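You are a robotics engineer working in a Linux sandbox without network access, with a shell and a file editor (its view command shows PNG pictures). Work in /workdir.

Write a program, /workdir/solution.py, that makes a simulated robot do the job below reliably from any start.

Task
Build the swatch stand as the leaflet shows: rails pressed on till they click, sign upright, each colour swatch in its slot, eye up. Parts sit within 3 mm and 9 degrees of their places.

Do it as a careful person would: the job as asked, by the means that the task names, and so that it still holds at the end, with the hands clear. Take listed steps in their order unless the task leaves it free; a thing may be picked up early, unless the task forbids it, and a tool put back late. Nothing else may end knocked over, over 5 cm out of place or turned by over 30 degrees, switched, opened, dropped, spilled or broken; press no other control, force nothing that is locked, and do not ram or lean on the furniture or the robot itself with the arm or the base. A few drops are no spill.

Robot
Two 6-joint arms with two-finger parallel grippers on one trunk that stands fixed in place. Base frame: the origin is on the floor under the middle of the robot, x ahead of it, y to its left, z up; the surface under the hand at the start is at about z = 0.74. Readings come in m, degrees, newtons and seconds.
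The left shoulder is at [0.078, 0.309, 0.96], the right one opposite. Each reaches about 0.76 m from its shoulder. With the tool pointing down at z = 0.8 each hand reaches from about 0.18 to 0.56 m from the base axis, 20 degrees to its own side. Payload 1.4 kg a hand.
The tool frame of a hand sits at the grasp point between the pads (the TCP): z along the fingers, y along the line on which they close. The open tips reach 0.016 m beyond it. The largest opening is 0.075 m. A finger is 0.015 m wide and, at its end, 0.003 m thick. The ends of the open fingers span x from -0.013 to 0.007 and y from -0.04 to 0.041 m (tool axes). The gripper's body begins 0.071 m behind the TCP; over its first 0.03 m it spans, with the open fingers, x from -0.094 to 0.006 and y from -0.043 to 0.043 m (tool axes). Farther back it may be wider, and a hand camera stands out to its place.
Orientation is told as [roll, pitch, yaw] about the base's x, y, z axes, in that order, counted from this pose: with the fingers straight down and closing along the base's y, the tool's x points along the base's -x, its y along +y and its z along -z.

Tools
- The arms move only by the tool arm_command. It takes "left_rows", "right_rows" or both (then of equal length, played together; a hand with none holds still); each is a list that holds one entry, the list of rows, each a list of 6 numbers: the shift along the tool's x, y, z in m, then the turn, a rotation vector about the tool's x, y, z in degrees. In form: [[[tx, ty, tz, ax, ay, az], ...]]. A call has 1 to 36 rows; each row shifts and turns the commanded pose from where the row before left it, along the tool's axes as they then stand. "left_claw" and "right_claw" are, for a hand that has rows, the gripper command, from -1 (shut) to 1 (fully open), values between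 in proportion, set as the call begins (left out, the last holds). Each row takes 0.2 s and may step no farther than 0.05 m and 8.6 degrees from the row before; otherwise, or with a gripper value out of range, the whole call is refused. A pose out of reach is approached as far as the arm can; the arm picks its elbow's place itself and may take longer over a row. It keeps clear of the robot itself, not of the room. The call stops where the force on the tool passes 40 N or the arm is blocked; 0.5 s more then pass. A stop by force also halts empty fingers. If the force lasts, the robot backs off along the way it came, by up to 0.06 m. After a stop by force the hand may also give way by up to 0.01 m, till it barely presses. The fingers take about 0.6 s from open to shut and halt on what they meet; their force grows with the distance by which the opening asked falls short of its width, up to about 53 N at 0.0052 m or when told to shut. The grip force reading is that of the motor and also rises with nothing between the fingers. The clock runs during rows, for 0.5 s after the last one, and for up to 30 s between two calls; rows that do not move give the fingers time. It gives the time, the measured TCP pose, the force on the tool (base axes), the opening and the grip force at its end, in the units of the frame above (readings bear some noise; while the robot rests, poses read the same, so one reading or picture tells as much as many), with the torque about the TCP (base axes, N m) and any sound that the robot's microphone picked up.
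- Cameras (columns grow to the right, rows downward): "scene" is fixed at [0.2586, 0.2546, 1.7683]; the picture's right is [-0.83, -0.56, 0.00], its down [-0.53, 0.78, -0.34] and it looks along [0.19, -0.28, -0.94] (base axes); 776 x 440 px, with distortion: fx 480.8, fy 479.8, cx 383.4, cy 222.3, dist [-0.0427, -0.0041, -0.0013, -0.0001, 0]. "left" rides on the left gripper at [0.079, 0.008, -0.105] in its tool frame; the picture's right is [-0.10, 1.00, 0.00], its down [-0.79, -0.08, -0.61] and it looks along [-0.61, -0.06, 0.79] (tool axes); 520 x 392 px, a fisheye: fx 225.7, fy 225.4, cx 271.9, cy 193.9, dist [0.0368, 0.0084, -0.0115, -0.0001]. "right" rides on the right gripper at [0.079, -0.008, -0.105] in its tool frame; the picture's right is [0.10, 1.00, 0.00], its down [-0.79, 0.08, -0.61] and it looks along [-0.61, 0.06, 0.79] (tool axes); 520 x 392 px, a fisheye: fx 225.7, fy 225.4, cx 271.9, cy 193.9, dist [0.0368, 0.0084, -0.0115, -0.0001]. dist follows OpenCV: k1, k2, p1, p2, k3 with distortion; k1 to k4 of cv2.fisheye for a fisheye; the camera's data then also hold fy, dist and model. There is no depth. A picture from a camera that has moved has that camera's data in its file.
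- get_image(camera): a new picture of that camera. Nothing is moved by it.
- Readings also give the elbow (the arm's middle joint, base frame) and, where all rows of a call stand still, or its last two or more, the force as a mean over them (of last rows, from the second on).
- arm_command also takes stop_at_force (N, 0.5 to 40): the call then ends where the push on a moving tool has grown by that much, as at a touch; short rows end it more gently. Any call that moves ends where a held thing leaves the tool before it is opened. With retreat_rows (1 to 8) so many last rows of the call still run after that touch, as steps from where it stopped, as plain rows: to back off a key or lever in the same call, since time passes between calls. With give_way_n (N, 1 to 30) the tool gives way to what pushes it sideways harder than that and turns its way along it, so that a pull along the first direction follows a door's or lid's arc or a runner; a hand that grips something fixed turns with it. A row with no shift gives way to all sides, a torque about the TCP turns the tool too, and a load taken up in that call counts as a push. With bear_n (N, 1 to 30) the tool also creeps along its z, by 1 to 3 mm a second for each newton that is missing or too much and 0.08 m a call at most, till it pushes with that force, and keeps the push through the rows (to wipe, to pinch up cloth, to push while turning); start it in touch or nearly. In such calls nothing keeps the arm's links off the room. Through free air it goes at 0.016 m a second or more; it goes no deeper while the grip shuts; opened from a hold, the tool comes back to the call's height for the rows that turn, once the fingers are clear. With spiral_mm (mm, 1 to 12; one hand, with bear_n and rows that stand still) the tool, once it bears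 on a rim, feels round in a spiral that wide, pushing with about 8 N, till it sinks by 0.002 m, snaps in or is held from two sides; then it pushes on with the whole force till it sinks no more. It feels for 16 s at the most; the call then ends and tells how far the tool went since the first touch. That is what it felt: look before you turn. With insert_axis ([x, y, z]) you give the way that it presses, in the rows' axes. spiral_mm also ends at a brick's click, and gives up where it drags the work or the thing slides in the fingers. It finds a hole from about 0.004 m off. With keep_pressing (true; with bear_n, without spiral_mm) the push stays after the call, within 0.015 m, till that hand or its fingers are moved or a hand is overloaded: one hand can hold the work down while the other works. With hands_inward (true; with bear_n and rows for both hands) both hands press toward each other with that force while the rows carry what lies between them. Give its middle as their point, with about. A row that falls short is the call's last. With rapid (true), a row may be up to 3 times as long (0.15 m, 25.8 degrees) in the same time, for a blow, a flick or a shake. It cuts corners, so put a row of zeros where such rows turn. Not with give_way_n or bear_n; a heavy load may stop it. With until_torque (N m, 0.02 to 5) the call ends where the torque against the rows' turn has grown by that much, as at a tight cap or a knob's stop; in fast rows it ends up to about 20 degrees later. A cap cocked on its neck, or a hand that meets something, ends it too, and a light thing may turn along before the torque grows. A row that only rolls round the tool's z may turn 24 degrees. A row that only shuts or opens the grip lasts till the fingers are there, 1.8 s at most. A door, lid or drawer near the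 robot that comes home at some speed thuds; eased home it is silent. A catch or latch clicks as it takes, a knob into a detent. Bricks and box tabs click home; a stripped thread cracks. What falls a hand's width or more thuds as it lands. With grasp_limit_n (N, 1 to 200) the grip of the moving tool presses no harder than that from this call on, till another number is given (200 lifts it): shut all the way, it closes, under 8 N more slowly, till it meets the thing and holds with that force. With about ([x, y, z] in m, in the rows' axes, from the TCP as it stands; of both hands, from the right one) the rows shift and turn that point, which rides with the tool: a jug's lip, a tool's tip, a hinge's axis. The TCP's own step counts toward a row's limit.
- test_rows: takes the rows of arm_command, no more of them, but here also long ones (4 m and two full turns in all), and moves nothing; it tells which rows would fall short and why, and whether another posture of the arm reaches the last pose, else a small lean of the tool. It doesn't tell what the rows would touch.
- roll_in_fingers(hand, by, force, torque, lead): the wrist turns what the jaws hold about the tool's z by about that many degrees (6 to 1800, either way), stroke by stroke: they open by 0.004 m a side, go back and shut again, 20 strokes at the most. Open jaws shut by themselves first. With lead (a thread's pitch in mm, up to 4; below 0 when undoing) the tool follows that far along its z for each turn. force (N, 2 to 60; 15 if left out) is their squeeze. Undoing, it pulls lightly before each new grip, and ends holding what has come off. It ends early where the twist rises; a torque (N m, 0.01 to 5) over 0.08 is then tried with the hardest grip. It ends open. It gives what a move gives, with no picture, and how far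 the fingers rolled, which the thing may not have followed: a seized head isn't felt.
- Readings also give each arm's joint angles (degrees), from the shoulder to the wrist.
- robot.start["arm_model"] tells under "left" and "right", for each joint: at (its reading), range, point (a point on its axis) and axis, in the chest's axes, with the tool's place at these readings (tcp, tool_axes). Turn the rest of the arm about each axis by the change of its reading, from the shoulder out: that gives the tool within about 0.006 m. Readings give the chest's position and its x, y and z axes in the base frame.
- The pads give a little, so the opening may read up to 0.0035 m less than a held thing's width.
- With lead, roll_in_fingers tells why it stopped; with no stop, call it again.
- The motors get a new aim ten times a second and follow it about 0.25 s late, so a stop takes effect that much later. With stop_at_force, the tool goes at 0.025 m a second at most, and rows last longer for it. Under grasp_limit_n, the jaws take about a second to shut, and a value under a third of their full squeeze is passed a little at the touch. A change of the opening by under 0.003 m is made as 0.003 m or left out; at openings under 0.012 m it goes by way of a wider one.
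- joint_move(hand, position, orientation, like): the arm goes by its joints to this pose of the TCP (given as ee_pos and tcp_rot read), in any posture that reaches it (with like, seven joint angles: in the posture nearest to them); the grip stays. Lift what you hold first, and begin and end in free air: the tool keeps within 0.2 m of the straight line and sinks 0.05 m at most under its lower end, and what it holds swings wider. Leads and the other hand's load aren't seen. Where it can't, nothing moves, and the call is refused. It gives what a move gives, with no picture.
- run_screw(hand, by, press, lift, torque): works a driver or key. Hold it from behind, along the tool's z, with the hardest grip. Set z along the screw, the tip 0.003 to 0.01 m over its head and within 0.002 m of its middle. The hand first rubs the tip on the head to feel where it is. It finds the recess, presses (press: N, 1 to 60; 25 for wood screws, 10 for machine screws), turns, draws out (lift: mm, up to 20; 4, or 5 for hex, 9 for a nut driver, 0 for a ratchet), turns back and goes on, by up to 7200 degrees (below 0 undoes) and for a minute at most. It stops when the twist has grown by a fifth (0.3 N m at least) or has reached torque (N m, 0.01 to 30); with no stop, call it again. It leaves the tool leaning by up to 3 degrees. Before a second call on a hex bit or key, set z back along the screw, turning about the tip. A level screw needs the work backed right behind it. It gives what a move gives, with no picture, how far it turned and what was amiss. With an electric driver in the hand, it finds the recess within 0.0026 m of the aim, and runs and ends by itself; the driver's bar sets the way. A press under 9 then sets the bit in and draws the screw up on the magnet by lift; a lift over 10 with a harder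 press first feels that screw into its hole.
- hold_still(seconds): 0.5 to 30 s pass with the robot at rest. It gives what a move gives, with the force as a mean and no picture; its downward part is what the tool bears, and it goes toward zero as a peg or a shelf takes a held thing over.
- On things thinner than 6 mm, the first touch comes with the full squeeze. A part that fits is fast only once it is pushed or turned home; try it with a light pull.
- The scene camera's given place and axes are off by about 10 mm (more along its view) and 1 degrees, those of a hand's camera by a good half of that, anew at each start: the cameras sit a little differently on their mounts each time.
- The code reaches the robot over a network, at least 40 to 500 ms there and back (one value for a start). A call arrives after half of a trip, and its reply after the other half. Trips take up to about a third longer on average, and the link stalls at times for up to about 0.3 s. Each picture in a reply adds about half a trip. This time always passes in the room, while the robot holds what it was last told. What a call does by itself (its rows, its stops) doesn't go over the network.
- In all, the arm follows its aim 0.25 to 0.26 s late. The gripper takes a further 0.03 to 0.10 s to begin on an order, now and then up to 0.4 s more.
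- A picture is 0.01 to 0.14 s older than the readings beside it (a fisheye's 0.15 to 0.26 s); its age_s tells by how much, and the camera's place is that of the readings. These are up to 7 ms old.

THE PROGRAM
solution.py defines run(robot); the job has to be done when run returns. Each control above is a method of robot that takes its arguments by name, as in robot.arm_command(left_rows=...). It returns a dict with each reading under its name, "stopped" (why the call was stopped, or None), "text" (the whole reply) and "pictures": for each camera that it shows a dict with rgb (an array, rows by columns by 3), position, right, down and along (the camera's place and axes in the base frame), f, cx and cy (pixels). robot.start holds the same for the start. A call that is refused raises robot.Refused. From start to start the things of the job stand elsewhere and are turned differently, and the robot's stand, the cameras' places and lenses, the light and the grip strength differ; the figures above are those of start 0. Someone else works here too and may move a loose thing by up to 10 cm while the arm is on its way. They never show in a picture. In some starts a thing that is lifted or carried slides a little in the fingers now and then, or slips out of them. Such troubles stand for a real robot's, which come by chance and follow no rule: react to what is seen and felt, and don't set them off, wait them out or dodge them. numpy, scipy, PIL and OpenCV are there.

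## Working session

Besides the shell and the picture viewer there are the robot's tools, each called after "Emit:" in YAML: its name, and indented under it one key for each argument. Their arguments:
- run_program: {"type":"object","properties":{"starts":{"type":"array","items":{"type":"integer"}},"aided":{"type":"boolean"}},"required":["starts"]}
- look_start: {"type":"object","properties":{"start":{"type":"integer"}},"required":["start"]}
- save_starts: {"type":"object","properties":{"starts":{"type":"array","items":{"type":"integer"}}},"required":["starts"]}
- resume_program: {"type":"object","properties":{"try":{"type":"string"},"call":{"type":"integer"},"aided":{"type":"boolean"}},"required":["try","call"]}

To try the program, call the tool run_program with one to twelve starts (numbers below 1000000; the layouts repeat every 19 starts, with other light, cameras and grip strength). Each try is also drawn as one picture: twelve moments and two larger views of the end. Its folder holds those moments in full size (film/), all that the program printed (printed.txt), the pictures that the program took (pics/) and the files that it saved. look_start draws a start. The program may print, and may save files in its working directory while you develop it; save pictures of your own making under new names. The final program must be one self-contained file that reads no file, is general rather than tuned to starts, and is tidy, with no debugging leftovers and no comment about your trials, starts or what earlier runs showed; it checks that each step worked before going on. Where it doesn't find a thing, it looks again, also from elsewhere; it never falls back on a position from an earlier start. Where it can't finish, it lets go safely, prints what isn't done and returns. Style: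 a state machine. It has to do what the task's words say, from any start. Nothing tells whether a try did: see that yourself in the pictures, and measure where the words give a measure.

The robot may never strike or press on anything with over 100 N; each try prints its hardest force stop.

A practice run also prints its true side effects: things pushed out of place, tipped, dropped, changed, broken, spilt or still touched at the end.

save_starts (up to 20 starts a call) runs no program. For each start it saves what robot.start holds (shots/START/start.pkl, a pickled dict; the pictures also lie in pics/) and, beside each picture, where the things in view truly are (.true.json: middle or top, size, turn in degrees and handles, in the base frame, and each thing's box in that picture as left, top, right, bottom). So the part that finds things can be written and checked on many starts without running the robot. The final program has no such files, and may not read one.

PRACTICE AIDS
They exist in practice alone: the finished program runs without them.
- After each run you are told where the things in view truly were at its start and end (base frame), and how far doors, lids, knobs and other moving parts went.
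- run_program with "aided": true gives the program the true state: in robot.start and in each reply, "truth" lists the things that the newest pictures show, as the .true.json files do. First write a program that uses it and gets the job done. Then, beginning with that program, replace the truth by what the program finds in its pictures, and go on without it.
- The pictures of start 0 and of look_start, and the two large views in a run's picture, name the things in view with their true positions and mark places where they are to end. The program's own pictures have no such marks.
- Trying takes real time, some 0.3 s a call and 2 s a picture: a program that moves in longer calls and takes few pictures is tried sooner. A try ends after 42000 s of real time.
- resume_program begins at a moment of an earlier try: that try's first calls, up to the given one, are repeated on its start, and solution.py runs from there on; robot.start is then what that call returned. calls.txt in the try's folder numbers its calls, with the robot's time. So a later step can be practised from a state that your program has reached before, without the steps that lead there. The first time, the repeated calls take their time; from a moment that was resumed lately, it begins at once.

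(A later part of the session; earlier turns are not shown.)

```bash
cd /workdir; cat src/a_base.py
```

```text
"""Builds the swatch stand: rails on the plinth, swatches in their slots, sign in the ridge.

Lengths are in mm and angles in degrees unless a name says otherwise. Both hand cameras feed one
Kalman filter that holds the poses of all parts and the errors of the arms; a state machine (Job)
picks, places and checks one part after the other.
"""
import re
from copy import copy
from functools import cache
from itertools import product

import cv2
import numpy as np
from scipy.optimize import linear_sum_assignment
from scipy.spatial.transform import Rotation

# ---------------------------------------------------------------- geometry

UP = np.array([0.0, 0.0, 1.0])
TOOL_DOWN = np.diag([-1.0, 1.0, -1.0])
TABLE_Z = 740.0


def rx(angle):
    c, s = np.cos(np.radians(angle)), np.sin(np.radians(angle))
    return np.array([[1, 0, 0], [0, c, -s], [0, s, c]])


def ry(angle):
    c, s = np.cos(np.radians(angle)), np.sin(np.radians(angle))
    return np.array([[c, 0, s], [0, 1, 0], [-s, 0, c]])


def rz(angle):
    c, s = np.cos(np.radians(angle)), np.sin(np.radians(angle))
    return np.array([[c, -s, 0], [s, c, 0], [0, 0, 1]])


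def unit(vector):
    return vector / np.linalg.norm(vector)


def pose(position=(0, 0, 0), rotation=np.eye(3)):
    T = np.eye(4)
    T[:3, :3], T[:3, 3] = rotation, position
    return T


def inv(T):
    return pose(-T[:3, :3].T @ T[:3, 3], T[:3, :3].T)


def apply(T, points):
    return np.asarray(points, float) @ T[:3, :3].T + T[:3, 3]


def shifted(T, shift):
    return pose(T[:3, 3] + shift, T[:3, :3])


def nudged(T, step):
    """T shifted by step[:3] and turned about its own origin by step[3:] (rad), in its parent's axes."""
    return pose(T[:3, 3] + step[:3], Rotation.from_rotvec(step[3:]).as_matrix() @ T[:3, :3])


def difference(A, B):
    """The step for which nudged(A, step) is B."""
    return np.r_[B[:3, 3] - A[:3, 3], Rotation.from_matrix(B[:3, :3] @ A[:3, :3].T).as_rotvec()]


def distance(A, B):
    step = difference(A, B)
    return np.linalg.norm(step[:3]), np.degrees(np.linalg.norm(step[3:]))


def yaw_of(T):
    return np.degrees(np.arctan2(T[1, 0], T[0, 0]))


def wrap(angle, period=360):
    return (angle + period / 2) % period - period / 2


def tool_pose(position, yaw=0, lean=0, tilt=0):
    """A tool pointing down, leaning its tips away from its camera and tilted across the jaws."""
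    return pose(position, rz(yaw) @ rx(tilt) @ ry(-lean) @ TOOL_DOWN)


def ring(corners):
    """Each corner of a closed outline with the next one."""
    return zip(corners, corners[1:] + corners[:1])


def spread(shift, turn):
    """Six standard deviations (mm, rad) from one or three values each in mm and degrees."""
    return np.r_[np.broadcast_to(shift, 3), np.radians(np.broadcast_to(turn, 3))]


def frame_twists(origin, axes):
    """World twists (velocity at the world origin, turn) of shifts along and turns about given axes."""
    return np.block([[axes, np.cross(origin, axes.T).T], [np.zeros((3, 3)), axes]])


# ---------------------------------------------------------------- estimation

class Belief:
    """Joint covariance of everything that is estimated; each owner keeps its own mean."""

    def __init__(self):
        self.cov = np.zeros((0, 0))
        self.owners = []

    def add(self, owner, sigma):
        start = len(self.cov)
        owner.block = np.arange(start, start + len(sigma))
        self.cov = np.pad(self.cov, (0, len(sigma)))
        self.owners.append(owner)
        self.loosen(owner.block, sigma)

    def loosen(self, block, sigma):
        self.cov[block, block] += np.square(sigma)

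    def fade(self, block, keep, sigma):
        """Keeps only a share of what is known of a block and fills up with a fresh prior."""
        keep = np.broadcast_to(keep, len(block))
        self.cov[block] *= keep[:, None]
        self.cov[:, block] *= keep
        self.loosen(block, sigma * np.sqrt(1 - keep ** 2))

    def shift(self, step):
        for owner in self.owners:
            if step[owner.block].any():
                owner.nudge(step[owner.block])

    def save(self):
        return self.cov.copy(), [(owner.parent, owner.mean) for owner in self.owners]

    def restore(self, saved):
        self.cov = saved[0].copy()
        for owner, (parent, mean) in zip(self.owners, saved[1]):
            owner.parent, owner.mean = parent, mean


class Frame:
    """An estimated pose (mean) in a parent frame; no parent means the robot's base."""

    def __init__(self, belief, parent=None, mean=np.eye(4), sigma=np.zeros(6)):
        self.belief, self.parent, self.mean = belief, parent, mean
        belief.add(self, sigma)

    @property
    def T(self):
        return self.parent.T @ self.mean if self.parent else self.mean

    def nudge(self, step):
        self.mean = nudged(self.mean, step)

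    def put(self, parent, mean, sigma):
        self.parent, self.mean = parent, mean
        self.belief.fade(self.block, 0.0, sigma)

    def loosen(self, sigma, pivot=None):
        """Allows for a motion by shifts and by turns about a pivot, both in the parent's axes."""
        lever = np.zeros(3) if pivot is None else pivot - self.mean[:3, 3]
        motions = frame_twists(lever, np.eye(3)) * sigma
        self.belief.cov[np.ix_(self.block, self.block)] += motions @ motions.T

    def twists(self):
        """World twist of this frame for each entry of the belief."""
        G = self.parent.twists() if self.parent else np.zeros((6, len(self.belief.cov)))
        G[:, self.block] = frame_twists(self.T[:3, 3], self.parent.T[:3, :3] if self.parent else np.eye(3))
        return G


class Pin:
    """A pose that is taken as exact relative to a frame."""

    def __init__(self, frame, T):
        self.frame, self.belief, self.twists, self.mean = frame, frame.belief, frame.twists, inv(frame.T) @ T

    @property
    def T(self):
        return self.frame.T @ self.mean


# ---------------------------------------------------------------- arms

UPPER_ARM, FOREARM, FOREARM_BEND, WRIST_LINK = 264.0, 252.24, 13.76, 74.0
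WRIST_TO_TCP = np.array([44.0, 0.0, 166.3])
JOINT_LOW = np.array([-120, -88, 0, -88, -88, -118])
JOINT_HIGH = np.array([120, 118, 175, 88, 88, 118])
OFFSET_SIGMA = np.radians([1.0, 1.0, 1.0, 2.0, 2.5, 2.5])
SAG = np.radians([0.0, 0.0, 1.6, 2.9, 1.7, 0.0])
SAG_SIGMA = np.radians([0.0, 1.0, 1.5, 3.0, 3.0, 2.0])
PLAY_SIGMA = np.radians([0.1, 0.08, 0.1, 0.2, 0.3, 0.3])
BACKLASH = np.array([0.1, 0, 0, 0, 0, 0.04])
STIFFNESS = np.array([80, 80, 80, 10, 10, 10])
FRICTION_LAG = np.array([0.25, 0.3, 0.25, 0.4, 0.4, 0.4])


def frame_room(T):
    """How far the hand's camera is in front of or above the robot's frame."""
    x, _, z = apply(T, (79, 0, -105))
    return max(x - 200, z - 870)


class Arm:
    """One arm: kinematics, latest readings, and the estimated difference between read and true joints.

    The difference (mean, rad) is a fixed offset, a sag under the hand's weight and a changing play;
    the slack of the gears comes on top of it.
    """

    def __init__(self, name, belief, start):
        self.name, self.belief = name, belief
        self.side = 1 if name == "left" else -1
        self.base = np.array([60.0, 300.0 * self.side, 960.0])
        self.mean = np.r_[np.zeros(6), SAG, np.zeros(6)]
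        belief.add(self, np.r_[OFFSET_SIGMA, SAG_SIGMA, PLAY_SIGMA])
        self.parent = self.joints = self.held = self.grip_width = self.cached = None
        self.slack = np.zeros(6)
        self.read(start)
        self.command, self.gain, self.sides = self.reading, np.ones(3, np.float32), np.tile(SIDE_LIGHT, (8, 1))
        self.droop, self.friction, self.heading = np.zeros(6), FRICTION_LAG.copy(), np.zeros(6)
        self.mount = inv(self.reading) @ camera_pose(start["pictures"][name])
        self.camera = Frame(belief, self, self.mount, spread((6, 4, 8), 0.5))

    def read(self, reply):
        roll, pitch, yaw = reply[self.name + "_tcp_rot"]
        self.reading = pose(1000 * np.array(reply[self.name + "_ee_pos"]), rz(yaw) @ ry(pitch) @ rx(roll) @ TOOL_DOWN)
        self.opening = 1000 * reply[self.name + "_opening"]
        joints = self.inverse(self.reading)[0]
        if self.joints is not None:
            self.slack = np.clip(self.slack - (joints - self.joints), -BACKLASH, BACKLASH)
            self.forget_play(np.exp(-np.abs(joints - self.joints).mean() / 3 - np.abs(joints - self.joints) / 2))
        self.joints = joints

    def forget_play(self, keep):
        self.belief.fade(self.block[12:], keep, PLAY_SIGMA)
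        self.mean = np.r_[self.mean[:12], self.mean[12:] * keep]

    def nudge(self, step):
        self.mean = self.mean + step

    def chain(self, q):
        """TCP pose, and a point on and the direction of each joint axis."""
        plane = rz(q[0])
        shoulder = self.base + plane[:, 0] * 20
        elbow = shoulder + plane @ ry(q[1]) @ UP * UPPER_ARM
        fold = elbow + plane @ ry(q[1] + q[2] - FOREARM_BEND) @ UP * FOREARM
        link = plane @ ry(q[1] + q[2] + q[3] - 180)
        wrist = fold - link[:, 2] * WRIST_LINK
        hand = link @ rx(q[4]) @ rz(q[5])
        T = pose(wrist + hand @ TOOL_DOWN @ WRIST_TO_TCP, hand @ TOOL_DOWN)
        points = np.array([self.base, shoulder, elbow, fold, wrist, wrist])
        return T, points, np.array([UP, plane[:, 1], plane[:, 1], plane[:, 1], link[:, 0], hand[:, 2]])

    def inverse(self, T):
        """Joint angles for a TCP pose, and the room left to the nearest limit (mm of reach or degrees)."""
        wrist = T[:3, 3] - T[:3, :3] @ WRIST_TO_TCP - self.base
        azimuth = np.degrees(np.arctan2(wrist[1], wrist[0]))
        M = rz(-azimuth) @ T[:3, :3] @ TOOL_DOWN
        pitch = np.arctan2(M[0, 2], M[2, 2])
        out = np.hypot(*wrist[:2]) - 20 + WRIST_LINK * np.sin(pitch)
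        high = wrist[2] + WRIST_LINK * np.cos(pitch)
        span = np.hypot(out, high)
        bend = np.arccos(np.clip((span ** 2 - UPPER_ARM ** 2 - FOREARM ** 2) / (2 * UPPER_ARM * FOREARM), -1, 1))
        shoulder = np.arctan2(out, high) - np.arctan2(FOREARM * np.sin(bend), UPPER_ARM + FOREARM * np.cos(bend))
        elbow = bend + np.radians(FOREARM_BEND)
        q = np.r_[azimuth, np.degrees([shoulder, elbow, pitch + np.pi - shoulder - elbow,
                                       np.arcsin(np.clip(-M[1, 2], -1, 1)), np.arctan2(M[1, 0], M[1, 1])])]
        return q, min(UPPER_ARM + FOREARM - span, (q - JOINT_LOW).min(), (JOINT_HIGH - q).min())

    def levers(self, q):
        """Lever (m) of the hand's weight about each joint."""
        T, points, axes = self.chain(q)
        return (axes * np.cross(T[:3, 3] - 130 * T[:3, 2] - points, -UP)).sum(1) / 1000

    def error(self, q):
        return np.degrees(self.mean[:6] + self.mean[6:12] * self.levers(q) + self.mean[12:]) + self.slack

    @property
    def T(self):
        """Where the tool truly is."""
        if not self.cached or self.cached[0] is not self.joints or self.cached[1] is not self.mean:
            self.cached = self.joints, self.mean, self.chain(self.joints + self.error(self.joints))[0]
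        return self.cached[2]

    def twists(self):
        _, points, axes = self.chain(self.joints + self.error(self.joints))
        joint = np.vstack([np.cross(points, axes).T, axes.T])
        G = np.zeros((6, len(self.belief.cov)))
        G[:, self.block] = np.hstack([joint, joint * self.levers(self.joints), joint])
        return G

    def aim(self, T):
        """The joint readings at which the tool truly is at T."""
        q = self.inverse(T)[0]
        return q - self.error(q)

    def commanded(self, q):
        """The pose to command so that the joints come to these readings, the elbow kept a little bent."""
        q = q + self.droop
        q = q + max(0, FOREARM_BEND + 6 - q[2]) * np.array([0, -0.49, 1, -0.51, 0, 0])
        return self.chain(np.clip(q, JOINT_LOW, JOINT_HIGH))[0]

    def wind_up(self, force, point):
        """How far the joints have to be commanded beyond their place to exert a force (N) at a point."""
        _, points, axes = self.chain(self.joints + self.error(self.joints))
        return np.degrees((axes * np.cross(point - points, force)).sum(1) / 1000 / STIFFNESS)

    def learn_lag(self, travel):
        """Splits what the joints fell short of their command into a droop and a friction part."""
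        surprise = self.inverse(self.command)[0] - self.joints - self.droop - self.heading * self.friction
        surprise *= (travel * self.heading > 0.05) | (surprise * self.heading > 0)
        self.droop += 0.55 * surprise
        self.friction = np.clip(self.friction + 0.12 * surprise * self.heading, 0.1, 1.5)

    def room(self, T):
        """The least margin of a true tool pose to the joint limits, the reach and the robot's own frame."""
        q, room = self.inverse(T)
        if room < -10:
            return room
        read = self.chain(q - self.error(q))[0]
        return min(room, self.inverse(read)[1], frame_room(read))


# ---------------------------------------------------------------- parts

COLOURS = dict(
    table=(174, 155, 120), tray=(172, 165, 146), wood=(218, 184, 132), plinth=(80, 80, 82), bevel=(58, 58, 58),
    steel=(150, 150, 152), sign=(228, 228, 228), finger=(70, 70, 72),
    white=(230, 230, 230), grey=(150, 155, 160), brown=(150, 108, 80), black=(58, 57, 55),
    green=(70, 160, 95), teal=(55, 162, 160), blue=(70, 108, 205), purple=(130, 85, 185),
    red=(198, 65, 60), orange=(238, 125, 55), yellow=(232, 198, 55), pink=(225, 118, 165))
SIDE_LIGHT = np.array([0.63, 0.59, 0.54])
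OTHER_LIGHTS = np.array([(0.38, 0.35, 0.31), (0.95, 0.93, 0.9)])
ROWS = dict(high=("white", "grey", "brown", "black"), middle=("green", "teal", "blue", "purple"),
            low=("red", "orange", "yellow", "pink"))
RAIL_HEIGHT = dict(low=16, middle=32, high=48)
RAIL_Y = dict(low=-62, middle=-14, high=34)
SLOT_X, SLOT_DEPTH, RIDGE_DEPTH, CHAMFER = (-60, -20, 20, 60), 10, 14, 1.5
SLAB, RAIL_Z, RIDGE_TOP, RIDGE_Y, TENON_X, TENON_TOP = 13, 13.4, 27, 78.5, 87, 22
CORNER = 8
TRAY_FLOOR, STRIP_TOP, SIGN_STRIP_X = 4, 16, 100
TRAY_PLACES = tuple(product((-85, -25), (-70, 0, 70)))


class Body(Frame):
    """A part made of convex pieces, with dark holes in top faces and the edges that cameras can follow.

    Its origin is the middle of its underside, x runs along it and z is up. Each piece lies between
    a low and a high bound along each of the normals, the first three of which are x, y and z.
    Its bars (a frame at the fingertips' height, and a width) are what it can be slid by.
    """

    def __init__(self, belief, name, slants=()):
        super().__init__(belief)
        self.name, self.kind, self.holder, self.seat = name, name, None, None
        self.normals = np.array([*np.eye(3), *slants])
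        self.low, self.high = np.zeros((2, 0, len(self.normals)))
        self.colour, self.points, self.tangents = np.zeros((3, 0, 3))
        self.holes, self.bars = np.zeros((0, 5)), []

    def piece(self, corners, colour):
< truncated lines 366-634 >
..., np.uint8)).astype(bool)

    def sees(self, pixels):
        at = np.clip(pixels + 0.5, 0, np.array(self.clear.shape[::-1]) - 1).astype(int)
        return self.clear[at[..., 1], at[..., 0]]


class Marks:
    """Points on visible edges, each with the steps of colour that are expected across it in different light
    and with the axes of its body along which a shift would show there."""

    def __init__(self, view, points, tangents, owners, axes):
        self.view, self.points, self.owners = view, points, owners
        self.pixels = view.project(points)
        run = view.project(points + tangents) - self.pixels
        self.length = np.linalg.norm(run, axis=1) + 1e-9
        self.along = run / self.length[:, None]
        self.across = self.along[:, ::-1] * (1, -1)
        self.crosses = np.abs(tangents @ axes) < 0.5 * np.linalg.norm(tangents, axis=1, keepdims=True)
        self.step = np.zeros((len(points), 1, 3), np.float32)

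    def __len__(self):
        return len(self.points)

    def only(self, which):
        some = copy(self)
        vars(some).update({name: value[which] for name, value in vars(self).items() if name != "view"})
        return some

    @classmethod
    def on_bodies(cls, view, bodies, scene, gap=2.5, lights=OTHER_LIGHTS):
        marks = cls(view, np.vstack([apply(b.T, b.points) for b in bodies]),
                    np.vstack([b.tangents @ b.T[:3, :3].T for b in bodies]),
                    np.concatenate([np.full(len(b.points), k) for k, b in enumerate(bodies)]), bodies[0].T[:3, :3])
        spaced = np.diff(np.floor(np.cumsum(np.minimum(marks.length / gap, 1)) + 1e-6), prepend=-1) > 0
        marks = marks.only(spaced & view.sees(marks.pixels) & (marks.length > 0.25))
        eye = view.camera.T[:3, 3]
        ranges = np.linalg.norm(marks.points - eye, axis=1)
        marks = marks.only(cast(scene, eye, (marks.points - eye) / ranges[:, None])[0] > ranges - 1.2)
        beside = marks.pixels[:, None] + np.array([-1.6, -0.25, 0.25, 1.6])[:, None] * marks.across[:, None]
        reach, colour, facing = cast(scene, eye, view.rays(beside.reshape(-1, 2)), view.tints)
        lights = [view.sides[octant(facing)], *lights]
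        colours = np.stack([shaded(colour, facing, light) for light in lights], 1).reshape(-1, 4, len(lights), 3)
        steps = np.diff(np.minimum(colours, 255 * view.gain) @ OPPONENT.T, axis=1)
        sizes = np.linalg.norm(steps[:, :, 0], axis=2)
        marks.step = steps[:, 1].astype(np.float32)
        outward = np.sign(reach[2::4] - reach[1::4])[:, None]
        for k, body in enumerate(bodies):
            own = marks.owners == k
            if body in view.tints and own.any():
                beyond = sample(view.blurred(1), marks.pixels[own] + 6 * outward[own] * marks.across[own])
                marks.step[own, 1:] = marks.step[own, :1]
                marks.step[own, 0] = outward[own] * (beyond - OPPONENT @ view.tints[body])
        return marks.only((sizes[:, 1] > 14) & (sizes[:, 0] + sizes[:, 2] < 0.45 * sizes[:, 1]))

    @classmethod
    def on_fingers(cls, view):
        points, tangents = [], []
        for side, line in product((-1, 1), (FINGER_OUTER, FINGER_TIP, FINGER_INNER)):
            line = apply(view.arm.T, view.finger(line, side))
            for a, b in zip(line, line[1:]):
                points += [a + (b - a) * t for t in np.linspace(0.1, 0.9, 8)]
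                tangents += [(b - a) * side / 8] * 8
        marks = cls(view, np.array(points), np.array(tangents), np.zeros(len(points), int), np.zeros((3, 3)))
        marks.step[:] = OPPONENT @ np.subtract(COLOURS["table"], COLOURS["finger"])
        return marks

    def match(self, change):
        """Part of a colour change that lies along each mark's step, and how well it fits (0 to 1)."""
        sizes = np.linalg.norm(self.step, axis=2, keepdims=True) + 1e-6
        along = np.max([np.einsum("...c,...c->...", change, way) for way in (self.step / np.maximum(sizes, 14)).swapaxes(0, 1)], 0)
        strength = np.clip(along / (0.3 * sizes[:, 0, 0] + 8), -0.3, 1)
        return along, strength * along ** 2 / (np.einsum("...c,...c->...", change, change) + 1e-3)

    def agreement(self, pixels, blur=0):
        image, reach = self.view.blurred(blur), self.across * (1 + 0.8 * blur)
        return self.match(sample(image, pixels + reach) - sample(image, pixels - reach))[1]

    def scores(self, pixels, blur=0):
        """The mean agreement of the marks that show a shift along x, y and z, and that of all."""
        agreement = self.agreement(pixels, blur)
        mean = agreement.sum(-1, keepdims=True) / (len(self) + 3)
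        return np.concatenate([(agreement @ self.crosses + 4 * mean) / (self.crosses.sum(0) + 4) + 0.05, mean], -1)

    def score(self):
        return self.scores(self.pixels).min() if len(self) else 0.0

    def find(self, pixels, radius):
        """Offset across each mark to the best edge within the radius, and that edge's quality."""
        offsets = np.arange(-radius - 1.5, radius + 1.51, 0.5)
        line = pixels + offsets[:, None, None] * self.across
        profile = sum(sample(self.view.levels[0], line + t * self.along) for t in (-1, 0, 1)) / 3
        strength, quality = self.match(profile[4:] - profile[:-4])
        peak = (strength[1:-1] >= strength[:-2]) & (strength[1:-1] > strength[2:])
        rank = np.maximum(quality[1:-1], 0) * peak * np.exp(-0.5 * (offsets[3:-3, None] / radius) ** 2)
        best, each = rank.argmax(0) + 1, np.arange(len(self))
        before, at, after = (strength[best + k, each] for k in (-1, 0, 1))
        fine = np.clip(0.25 * (before - after) / np.minimum(before - 2 * at + after, -1e-6), -0.5, 0.5)
        return offsets[2:-2][best] + fine, quality[best, each] * (rank.max(0) > 0)

    def link(self, twists):
        """Notes how each mark moves, in space and in the picture, with m twists of its owner relative to the camera."""
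        rate = np.stack([self.view.project(self.points + 0.01 * e) - self.pixels for e in np.eye(3)], -1) / 0.01
        twists = twists[self.owners]
        self.motion = twists[:, :3] + np.cross(twists[:, 3:], self.points[:, :, None], axis=1)
        self.slope = np.einsum("nc,ncd,ndm->nm", self.across, rate, self.motion)

    def moved(self, steps):
        return self.view.project(self.points + np.tensordot(steps, self.motion, (-1, -1)))

    def information(self, weight):
        """What the marks tell, in units of the prior; their errors are taken to average out only in part."""
        weight = weight * min(1, 25 / (weight.sum() + 1e-9)) / EDGE_NOISE ** 2
        return self.slope.T @ (self.slope * weight[:, None]) + np.eye(self.slope.shape[1]), weight

    def solve(self, step, spent, radii):
        """Robust least squares for a step in units of the prior, of which some is spent already."""
        for radius in radii:
            offset, quality = self.find(self.moved(step), radius)
            wanted, noise = self.slope @ step + offset, max(radius / 4, EDGE_NOISE)
            for scale in (2 * noise, noise, noise):
                information, weight = self.information(quality / (1 + ((wanted - self.slope @ step) / scale) ** 2))
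                step = np.linalg.solve(information, self.slope.T @ (weight * wanted) - spent)
        return step, information


def fit(view, frames, make_marks, need, close=False):
    """Updates the belief from the edges of some frames in a view, without a search if they are known
    to be close. Returns the agreement (0 to 1); below the needed one nothing is changed."""
    belief = view.camera.belief
    saved = belief.save()
    G = np.vstack([frame.twists() - view.camera.twists() for frame in frames])
    variance, axes = np.linalg.eigh(G @ belief.cov @ G.T)
    used = variance > 1e-10
    basis = belief.cov @ G.T @ axes[:, used] / np.sqrt(variance[used])
    twists = (G @ basis).reshape(len(frames), 6, -1)
    spent = np.zeros(used.sum())
    for radii in ((6, 4, 3, 2), (3, 2, 1.5), (1.5, 1.5))[2 * close:]:
        marks = make_marks()
        if len(marks) < 8:
            belief.restore(saved)
            return 0.0
        marks.link(twists)
        step = np.zeros(len(spent)) if close or spent.any() else search(marks, radii)
        step, information = marks.solve(step, spent, radii[-3:])
        belief.shift(basis @ step)
        spent = spent + step
    score = make_marks().score()
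    if score < need:
        belief.restore(saved)
    else:
        belief.cov -= basis @ (np.eye(len(spent)) - np.linalg.inv(information)) @ basis.T
    return score


def search(marks, radii):
    """The best starting step among random draws: first from the prior, then along the edges that fit."""
    random = np.random.default_rng(0)
    some = marks.only(np.argsort(random.random(len(marks)) * (marks.crosses @ marks.crosses.sum(0).clip(1) ** -1.0 + 1e-9) ** -0.7)[:200])
    best = none = np.zeros(marks.slope.shape[1])
    weight = np.zeros(len(marks))
    for tries in (8, 4):
        root = np.linalg.cholesky(np.linalg.inv(marks.information(weight)[0]))
        blur = np.sqrt(2 * np.mean(np.sum((some.slope @ root) ** 2, 1)))
        if blur < 1.2:
            break
        draws = best + np.vstack([none, 1.3 * random.normal(size=(int(min(300 * tries, 60 * blur ** 2)), len(none))) @ root.T])
        scores = some.agreement(some.moved(draws), 2).mean(1)
        steps = [best] + [some.solve(draws[k], none, radii)[0] for k in np.argsort(-scores)[:tries]]
        best = max(steps, key=lambda step: marks.scores(marks.moved(step)).mean() - 0.002 * step @ step)
        scores = marks.scores(marks.moved(best))[:3]
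        if scores.min() > 0.55:
            break
        weight = 1.0 * ~marks.crosses[:, scores.argmin()]
    return best


def family(holder, scene):
    """A body and everything that sits in it."""
    return [holder] + [part for body in scene if body.parent is holder for part in family(body, scene)]


def no_bonus(view, T, shifts):
    return 0.0


def scan(view, bodies, poses, shifts, blur, bonus=no_bonus):
    """Tries the first body, with what sits in it, at each pose with each shift. Returns placings, best first."""
    tried, body = [], bodies[0]
    before, body.parent = (body.parent, body.mean), None
    for body.mean in poses:
        marks = Marks.on_bodies(view, bodies, bodies, gap=5, lights=())
        if len(marks) < 8:
            continue
        marks = marks.only(np.unique(np.linspace(0, len(marks) - 1, 70).astype(int)))
        pixels = view.project(marks.points + shifts[:, None])
        seen = view.sees(pixels)
        scores = 2 * (marks.agreement(pixels, blur) * seen).sum(1) / (seen.sum(1) + len(marks)) + bonus(view, body.T, shifts)
        tried += [(scores[k], shifted(body.T, shifts[k])) for k in np.argsort(-scores)[:12]]
    body.parent, body.mean = before
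    return [T for _, T in sorted(tried, key=lambda item: -item[0])[:150]]


def distinct(poses, count):
    kept = []
    for T in poses:
        if len(kept) < count and not any(np.all(np.less(distance(T, other), (8, 6))) for other in kept):
            kept.append(T)
    return kept


def choose(views, body, scene, guesses, sigma, need, bonus=no_bonus):
    """Fits a body to the views from each guess and leaves it at the best result. Returns its score, or 0."""
    belief, bodies, scene = body.belief, family(body, scene), list(dict.fromkeys(scene + [body]))
    start, best, result = belief.save(), need, None
    for T in distinct(guesses, len(guesses)):
        body.put(None, T, sigma)
        for view in views:
            fit(view, bodies, lambda: Marks.on_bodies(view, bodies, scene), 0.1)
        marks = [Marks.on_bodies(view, bodies, scene) for view in views]
        score = sum(each.score() * len(each) for each in marks) / (sum(map(len, marks)) + 10)
        score += np.sum(bonus(views[0], body.T, np.zeros((1, 3))))
        if score > best:
            best, result = score, belief.save()
        belief.restore(start)
    if not result:
        return 0.0
    belief.restore((start[0], result[1]))
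    body.put(None, body.T, sigma * (6, 6, 1, 1, 1, 3))
    for view in views:
        fit(view, bodies, lambda: Marks.on_bodies(view, bodies, scene), 0.1, close=True)
    return best


def hunt(views, body, scene, poses, shifts, need, blur=2, tries=8, bonus=no_bonus):
    """Searches views for a body that rests on something level."""
    guesses = [T for view in views for T in distinct(scan(view, family(body, scene), poses, shifts, blur, bonus), tries)]
    return choose(views, body, scene, guesses, ON_LEVEL, need, bonus)


def apart_from(bodies, part):
    """A bonus that rules out placings at which a part would lie inside other bodies."""
    def bonus(view, T, shifts):
        core = apply(T, np.linspace(-0.8, 0.8, 5)[:, None] * (part.high[0, 0], 0, 0) + (0, 0, part.height / 2))
        inside = [(body.outside((core + shifts[:, None]).reshape(-1, 3)) < part.width / 4).all(2) for body in bodies if body is not part]
        return -1.0 * np.hstack(inside).reshape(len(shifts), -1).any(1)
    return bonus


def swatch_contrast(view, T, shifts):
    """How far the places for swatches in a tray stand out from the gaps beside them (0 to 0.5)."""
    spots = apply(T, [[(x, y + side, 36) for side in (0, -33, 33)] for x, y in TRAY_PLACES])
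    colours = sample(view.blurred(2), view.project(spots + shifts[:, None, None]))
    contrast = np.linalg.norm(colours[:, :, 1:] - colours[:, :, :1], axis=3).min(2)
    return 0.5 * np.minimum(contrast / 70, 1).mean(1)


def swatch_colour(views, swatch):
    """The colour of a swatch in a tray: the hue of its face, as bright as its top edge is beside the strip's top."""
    def colour(view, spots):
        pixels = view.project(apply(swatch.T, list(spots)))
        return np.median(sample(view.rgb, pixels), 0) * view.gain + 1, view.sees(pixels).mean()

    face, ratios = colour(views[0], product(range(-9, 10, 3), (0,), range(26, 45, 3)))[0], []
    for view in views:
        top, shows = colour(view, product(range(-6, 7, 2), (0,), (swatch.height,)))
        strip = colour(view, product((-31, -26, -21, 21, 26, 31), (-3, 0, 3), (STRIP_TOP - TRAY_FLOOR,)))[0]
        ratios += [top.mean() / strip.mean()] * (1 + 4 * int(shows > 0.5))
    return face / face.mean() * np.median(ratios) * np.mean(COLOURS["tray"] * SIDE_LIGHT)


def name_colours(colours, names):
    """Gives each measured colour a different one of the names."""
    def features(rgb):
        return np.log(np.asarray(rgb, float) + 15) @ OPPONENT.T
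    lit = [COLOURS[name] * SIDE_LIGHT for name in names]
    cost = np.linalg.norm(features(colours)[:, None] - features(lit), axis=2)
    return [names[k] for k in linear_sum_assignment(cost ** 2)[1]]


def grid(half_x, half_y, step_x, step_y, rotation=np.eye(3)):
    xs, ys = (step * np.arange(-(half // step), half // step + 1) for half, step in ((half_x, step_x), (half_y, step_y)))
    return np.array([(x, y, 0) for x in xs for y in ys]) @ rotation.T
```

```bash
cd /workdir; sed -n 360,640p src/a_base.py
```

```text
        self.normals = np.array([*np.eye(3), *slants])
        self.low, self.high = np.zeros((2, 0, len(self.normals)))
        self.colour, self.points, self.tangents = np.zeros((3, 0, 3))
        self.holes, self.bars = np.zeros((0, 5)), []

    def piece(self, corners, colour):
        bounds = np.array(corners) @ self.normals.T
        self.low, self.high = np.vstack([self.low, bounds.min(0)]), np.vstack([self.high, bounds.max(0)])
        self.colour = np.vstack([self.colour, COLOURS[colour]])

    def box(self, low, high, colour, edges="tvb"):
        """Adds a box with its top (t), vertical (v) and bottom (b) edges."""
        self.piece([low, high], colour)
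        corners = [(low[0], low[1]), (high[0], low[1]), (high[0], high[1]), (low[0], high[1])]
        for a, b in ring(corners):
            ends = dict(t=((*a, high[2]), (*b, high[2])), b=((*a, low[2]), (*b, low[2])),
                        v=((*a, low[2]), (*a, high[2])))
            for kind in edges:
                self.edge(*ends[kind])

    def outside(self, points):
        """How far each point lies outside each piece's box along x, y and z (below 0: between its faces)."""
        local = apply(inv(self.T), points)[:, None]
        return np.maximum(self.low[:, :3] - local, local - self.high[:, :3])

    def hole(self, x, y, z, half_x, half_y):
        """Adds a hole with a chamfered mouth."""
        self.holes = np.vstack([self.holes, (x, y, z, half_x, half_y)])
        for rim in (0, CHAMFER):
            corners = [(x + i * (half_x + rim), y + j * (half_y + rim), z - CHAMFER + rim)
                       for i, j in ((-1, -1), (1, -1), (1, 1), (-1, 1))]
            for a, b in ring(corners):
                self.edge(a, b, trim=0.5 + rim)

    def edge(self, a, b, step=2.0, trim=1.5):
        run = np.subtract(b, a, dtype=float)
        length = np.linalg.norm(run)
        count = max(1, round((length - 2 * trim) / step))
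        along = trim + (np.arange(count) + 0.5) / count * (length - 2 * trim)
        self.points = np.vstack([self.points, a + along[:, None] * run / length])
        self.tangents = np.vstack([self.tangents, np.tile(run * step / length, (count, 1))])


def make_plinth(belief):
    body = Body(belief, "plinth")
    body.box((-105, -92, 5), (105, 92, SLAB - 2), "bevel", "tb")
    body.box((-103, -90, 3), (103, 90, SLAB), "plinth", "t")
    body.box((-95, RIDGE_Y - 9, SLAB), (95, RIDGE_Y + 9, RIDGE_TOP), "plinth", "tv")
    body.hole(0, RIDGE_Y, RIDGE_TOP, 85.4, 2.3)
    body.bars.append((pose((0, RIDGE_Y, SLAB + 3.5)), 18))
    for x, y in product((-TENON_X, TENON_X), RAIL_Y.values()):
        body.box((x - 5, y - 2, SLAB), (x + 5, y + 2, TENON_TOP - 0.6), "steel", "t")
    return body


def make_tray(belief):
    body = Body(belief, "tray")
    body.box((-127.5, -135, 0), (127.5, 135, TRAY_FLOOR), "tray", "")
    for a, b in (((-127.5, -135), (-127.5, 135)), ((-127.5, -135), (127.5, -135)), ((-127.5, 135), (127.5, 135))):
        body.edge((*a, 0), (*b, 0))
    for side in (-1, 1):
        body.box((126 * side - 1.5, -135, TRAY_FLOOR), (126 * side + 1.5, 135, 12), "tray", "tb" if side < 0 else "")
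        body.box((-127.5, 133.5 * side - 1.5, TRAY_FLOOR), (127.5, 133.5 * side + 1.5, 12), "tray", "tb")
    for x in sorted({x for x, _ in TRAY_PLACES}):
        body.box((x - 7, -105, TRAY_FLOOR), (x + 7, 105, STRIP_TOP), "tray")
        body.bars.append((pose((x, 0, TRAY_FLOOR + 3.5), rz(90)), 14))
    return body


def make_rail(belief, name):
    body = Body(belief, name + " rail")
    body.kind, body.height, body.width, body.depth = "rail", RAIL_HEIGHT[name], 22, TENON_TOP - RAIL_Z
    body.box((-99, -11, 0), (99, 11, body.height), "wood")
    for x in SLOT_X:
        body.hole(x, 0, body.height, 15.35, 2.3)
    for x in (-TENON_X, TENON_X):
        body.hole(x, 0, body.height, 5.9, 2.3)
    return body


def make_swatch(belief):
    body = Body(belief, "swatch", [ry(angle) @ UP for angle in (-60, -30, 30, 60)])
    body.kind, body.height, body.width, body.depth = "swatch", 50, 4, SLOT_DEPTH
    half = [(15, 0)] + [(15 - CORNER, 50 - CORNER) + CORNER / ry(15)[0, 0] * ry(angle)[::2, 2] for angle in (75, 45, 15)]
    outline = half + [(-x, z) for x, z in half[::-1]]
    body.piece([(x, y, z) for x, z in outline for y in (-2, 2)], "grey")
    for (a, b), y in product(ring(outline), (-2, 2)):
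        body.edge((a[0], y, a[1]), (b[0], y, b[1]), trim=0.06 * np.hypot(a[0] - b[0], a[1] - b[1]))
    return body


def make_sign(belief):
    body = Body(belief, "sign")
    body.kind, body.height, body.width, body.depth = "sign", 128, 4, RIDGE_DEPTH
    body.box((-85, -2, 0), (85, 2, 128), "sign")
    for z, names in zip((119.7, 108.5, 97.2), ROWS.values()):
        for x, name in zip((11, 30.5, 50, 69.5), names):
            corners = [(x + i * 8.5, -2.02, z + j * 5) for i, j in ((-1, -1), (1, -1), (1, 1), (-1, 1))]
            body.piece([*corners, (x, 0, z)], name)
            for a, b in ring(corners):
                body.edge(a, b, step=4)
    return body


def make_leaflet(belief):
    body = Body(belief, "leaflet")
    body.box((150, -215, 0), (330, 215, 300), "sign", "")
    return body


# ---------------------------------------------------------------- vision

OPPONENT = np.array([[1 / 3, 1 / 3, 1 / 3], [1.5, -1.5, 0], [0.9, 0.9, -1.8]], np.float32)
EDGE_NOISE = 0.35
ON_LEVEL = spread((5, 5, 0.3), (0.1, 0.1, 3))
FACE_SPOTS = np.array(list(product((-9, -3, 3, 9), (0,), range(5, 46, 5))))
FINGER_OUTER = np.array([[7.2, 2.6, 13.6], [7.15, 5.35, -1], [7.25, 7.64, -14.2], [7.3, 15.9, -34], [7.3, 23.4, -52]])
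FINGER_INNER = np.array([[-37.55, 1.58, -24], [-23.5, 0.5, -9], [-12.4, 0.05, 4], [-1.4, 0.17, 15]])
FINGER_TIP = np.array([[7.6, 0.9, 12.2], [7.4, 1.7, 12.85]])
FINGER_ROOT = np.array([[7.3, 27, -60], [7.3, 0, -60], [7.3, 0, 14], [-70, 4, -58]])


def camera_pose(picture):
    U, _, V = np.linalg.svd(np.array([picture["right"], picture["down"], picture["along"]]).T)
    return pose(1000 * np.array(picture["position"]), U @ V)


def sample(image, pixels):
    flat = pixels.reshape(-1, 2).astype(np.float32)
    grid = np.pad(flat, ((0, -len(flat) % 1024), (0, 0))).reshape(-1, 1024, 2)
    values = cv2.remap(image, grid, None, cv2.INTER_LINEAR, borderMode=cv2.BORDER_REPLICATE)
    return values.reshape(-1, 3)[:len(flat)].reshape(*pixels.shape[:-1], 3)


def cast(bodies, eye, rays, tints=()):
    """Range, colour and outward normal of what unit rays from the eye meet first.
    A body with a tint shows that colour all over, as a top face does."""
    reach = np.where(rays[:, 2] < -1e-3, (TABLE_Z - eye[2]) / np.minimum(rays[:, 2], -1e-3), 9e3)
    colour, facing = np.tile(np.array(COLOURS["table"], float), (len(rays), 1)), np.tile(UP, (len(rays), 1))
    for body in bodies:
        T = body.T
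        normals = T[:3, :3] @ body.normals.T
        start, way = (eye - T[:3, 3]) @ normals, rays @ normals
        way[np.abs(way) < 1e-9] = 1e-9
        a, b = (body.low.min(0) - start) / way, (body.high.max(0) - start) / way
        leave = np.maximum(a, b).min(1)
        near = np.nonzero((np.minimum(a, b).max(1) < np.minimum(leave, reach)) & (leave > 0))[0]
        if not len(near):
            continue
        a, b = (body.low - start) / way[near, None], (body.high - start) / way[near, None]
        walls = np.minimum(a, b)
        enter = walls.max(2)
        enter[(enter > np.maximum(a, b).min(2)) | (enter < 0)] = np.inf
        hit = np.nonzero(enter.min(1) < reach[near])[0]
        piece, near = enter[hit].argmin(1), near[hit]
        face, reach[near] = walls[hit, piece].argmax(1), enter[hit, piece]
        colour[near], facing[near] = body.colour[piece], -np.sign(way[near, face, None]) * normals.T[face]
        if body in tints:
            colour[near], facing[near] = tints[body], UP
        start, way = start[:3], way[:, :3]
        off = (start + way[near] * reach[near, None])[:, None] - body.holes[:, :3]
        ray, hole = np.nonzero((np.abs(off[..., :2]) < body.holes[:, 3:] + CHAMFER).all(2) & (np.abs(off[..., 2]) < 1e-3))
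        mouth = near[ray]
        deeper = CHAMFER / np.abs(way[mouth, 2])
        reach[mouth] += deeper
        colour[mouth[(np.abs(off[ray, hole, :2] + way[mouth, :2] * deeper[:, None]) < body.holes[hole, 3:]).all(1)]] *= 0.42
    return reach, colour, facing


def colour_gap(seen, own, limit, light):
    """How unlike its own colour a surface looks, below 1 for what shade or this much light can do."""
    lit = np.minimum([own * SIDE_LIGHT / SIDE_LIGHT[1] * k for k in np.linspace(0.59, max(light, 0.59), 4)], limit)
    seen, lit, own = (np.log(np.add(rgb, 20)) @ OPPONENT.T for rgb in (seen, lit, own))
    return np.linalg.norm((seen - lit) / (0.75, 0.25, 0.3) / (1, *[1 + 1.5 * np.hypot(*own[1:])] * 2), axis=-1).min()


def octant(facing):
    return np.round(np.arctan2(facing[..., 1], facing[..., 0]) / (np.pi / 4)).astype(int) % 8


def shaded(colour, facing, side_light):
    return colour * (1 + (side_light - 1) * np.minimum(1 - facing[:, 2:], 1.2))


class View:
    """A picture from a hand's fisheye camera, in brightness and two colour differences."""

    def __init__(self, arm, picture, scene):
        self.arm, self.camera = arm, arm.camera
        self.rgb = picture["rgb"].astype(np.float32)
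        self.focal = np.array([picture["f"], picture["fy"]])
        self.centre = np.array([picture["cx"], picture["cy"]])
        self.lens = np.r_[picture["dist"][3::-1], 1]
        self.clear = self.clear_of_gripper()
        self.gain, self.sides = self.measure_light(scene)
        self.levels = {0: self.rgb * self.gain @ OPPONENT.T}
        self.tints = {}

    def measure_light(self, scene):
        """The gain for each colour channel that makes top faces as bright as the models,
        and how much light falls on the side faces of each octant."""
        arm, pixels = self.arm, np.mgrid[50:480:6, 20:240:6].reshape(2, -1).T
        reach, colour, facing = cast(scene, self.camera.T[:3, 3], self.rays(pixels))
        actual = sample(self.rgb, pixels) + 1
        usable = self.sees(pixels) & (reach < 450) & (colour.min(1) > 110)
        top = usable & (facing[:, 2] > 0.9) & (actual.min(1) > 60)
        if top.sum() > 60:
            arm.gain = np.median((colour / actual)[top], 0).astype(np.float32)
        light, arm.sides = actual * arm.gain / colour, arm.sides.copy()
        side = usable & (np.abs(facing[:, 2]) < 0.3) & (light.min(1) > 0.3) & (np.ptp(np.log(light / SIDE_LIGHT), axis=1) < 0.4)
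        for k in range(8):
            some = light[side & (octant(facing) == k)]
            if len(some) > 15:
                arm.sides[k] = np.percentile(some, 60, 0)
        return arm.gain, arm.sides

    def face_colour(self, swatch, scene):
        """The colour of a swatch's face, if enough of it shows."""
        eye, spots = self.camera.T[:3, 3], apply(swatch.T, FACE_SPOTS)
        ranges = np.linalg.norm(spots - eye, axis=1)
        rays, pixels = (spots - eye) / ranges[:, None], self.project(spots)
        slant = np.abs(rays @ swatch.T[:3, 1])
        shows = self.sees(pixels) & (slant > ranges / 600) & (cast(scene, eye, rays)[0] > ranges - 3 / (slant + 1e-6))
        return np.median(sample(self.rgb, pixels[shows]), 0) * self.gain if shows.sum() >= 8 else None

    def take_tints(self, swatches, scene):
        """Notes how the swatches look in this light, where that suits their own colours."""
        for swatch in swatches:
            colour = self.face_colour(swatch, scene)
            if colour is not None and colour_gap(colour, swatch.colour[0], 255 * self.gain, 1.3 * self.sides.max()) < 1:
                self.tints[swatch] = colour
            else:
                self.tints.pop(swatch, None)

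    def blurred(self, sigma):
        if sigma not in self.levels:
            self.levels[sigma] = cv2.GaussianBlur(self.levels[0], (0, 0), sigma)
        return self.levels[sigma]

    def project(self, points, T=None):
        T = self.camera.T if T is None else T
        local = (points - T[:3, 3]) @ T[:3, :3]
        radius = np.hypot(local[..., 0], local[..., 1]) + 1e-9
        angle = np.minimum(np.arctan2(radius, local[..., 2]), 1.5)
        return local[..., :2] * (angle * np.polyval(self.lens, angle ** 2) / radius)[..., None] * self.focal + self.centre

    def rays(self, pixels):
        plane = (pixels - self.centre) / self.focal
        angle = radius = np.linalg.norm(plane, axis=-1) + 1e-12
        for _ in range(4):
            angle = radius / np.polyval(self.lens, angle ** 2)
        return np.concatenate([plane * (np.sin(angle) / radius)[..., None], np.cos(angle)[..., None]], -1) @ self.camera.T[:3, :3].T

    def finger(self, points, side):
        """Points of a finger, in the tool's axes, at the present opening."""
        return (points + (0, self.arm.opening / 2, 0)) * (1, side, 1)

    def clear_of_gripper(self):
        height, width = self.rgb.shape[:2]
        clear = np.zeros((height, width), np.uint8)
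        cv2.circle(clear, (width // 2, height // 2), 245, 1, -1)
        front = self.project(np.array([[8, y, -56] for y in np.linspace(-75, 75, 9)]), self.camera.mean)
        cv2.fillPoly(clear, [np.vstack([front, (front[-1, 0], height), (front[0, 0], height)]).astype(np.int32)], 0)
        for side in (-1, 1):
            for outline in (np.vstack([FINGER_OUTER, FINGER_ROOT[:3]]), np.vstack([FINGER_ROOT[2:0:-1], FINGER_ROOT[3:], FINGER_INNER])):
                outline = np.linspace(outline, np.roll(outline, -1, 0), 5, axis=1).reshape(-1, 3)
                pixels = self.project(self.finger(outline, side), self.camera.mean)
                cv2.fillPoly(clear, [pixels.round().astype(np.int32)], 0)
        return cv2.erode(clear, np.ones((7, 7), np.uint8), borderValue=0).astype(bool)

    def hide(self, points):
        """Leaves out the part of the picture that something convex covers."""
        hull = cv2.convexHull(self.project(points).round().astype(np.int32))
        cover = cv2.fillConvexPoly(np.zeros(self.clear.shape, np.uint8), hull, 1)
        self.clear &= ~cv2.dilate(cover, np.ones((5, 5), np.uint8)).astype(bool)

    def sees(self, pixels):
        at = np.clip(pixels + 0.5, 0, np.array(self.clear.shape[::-1]) - 1).astype(int)
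        return self.clear[at[..., 1], at[..., 0]]
```

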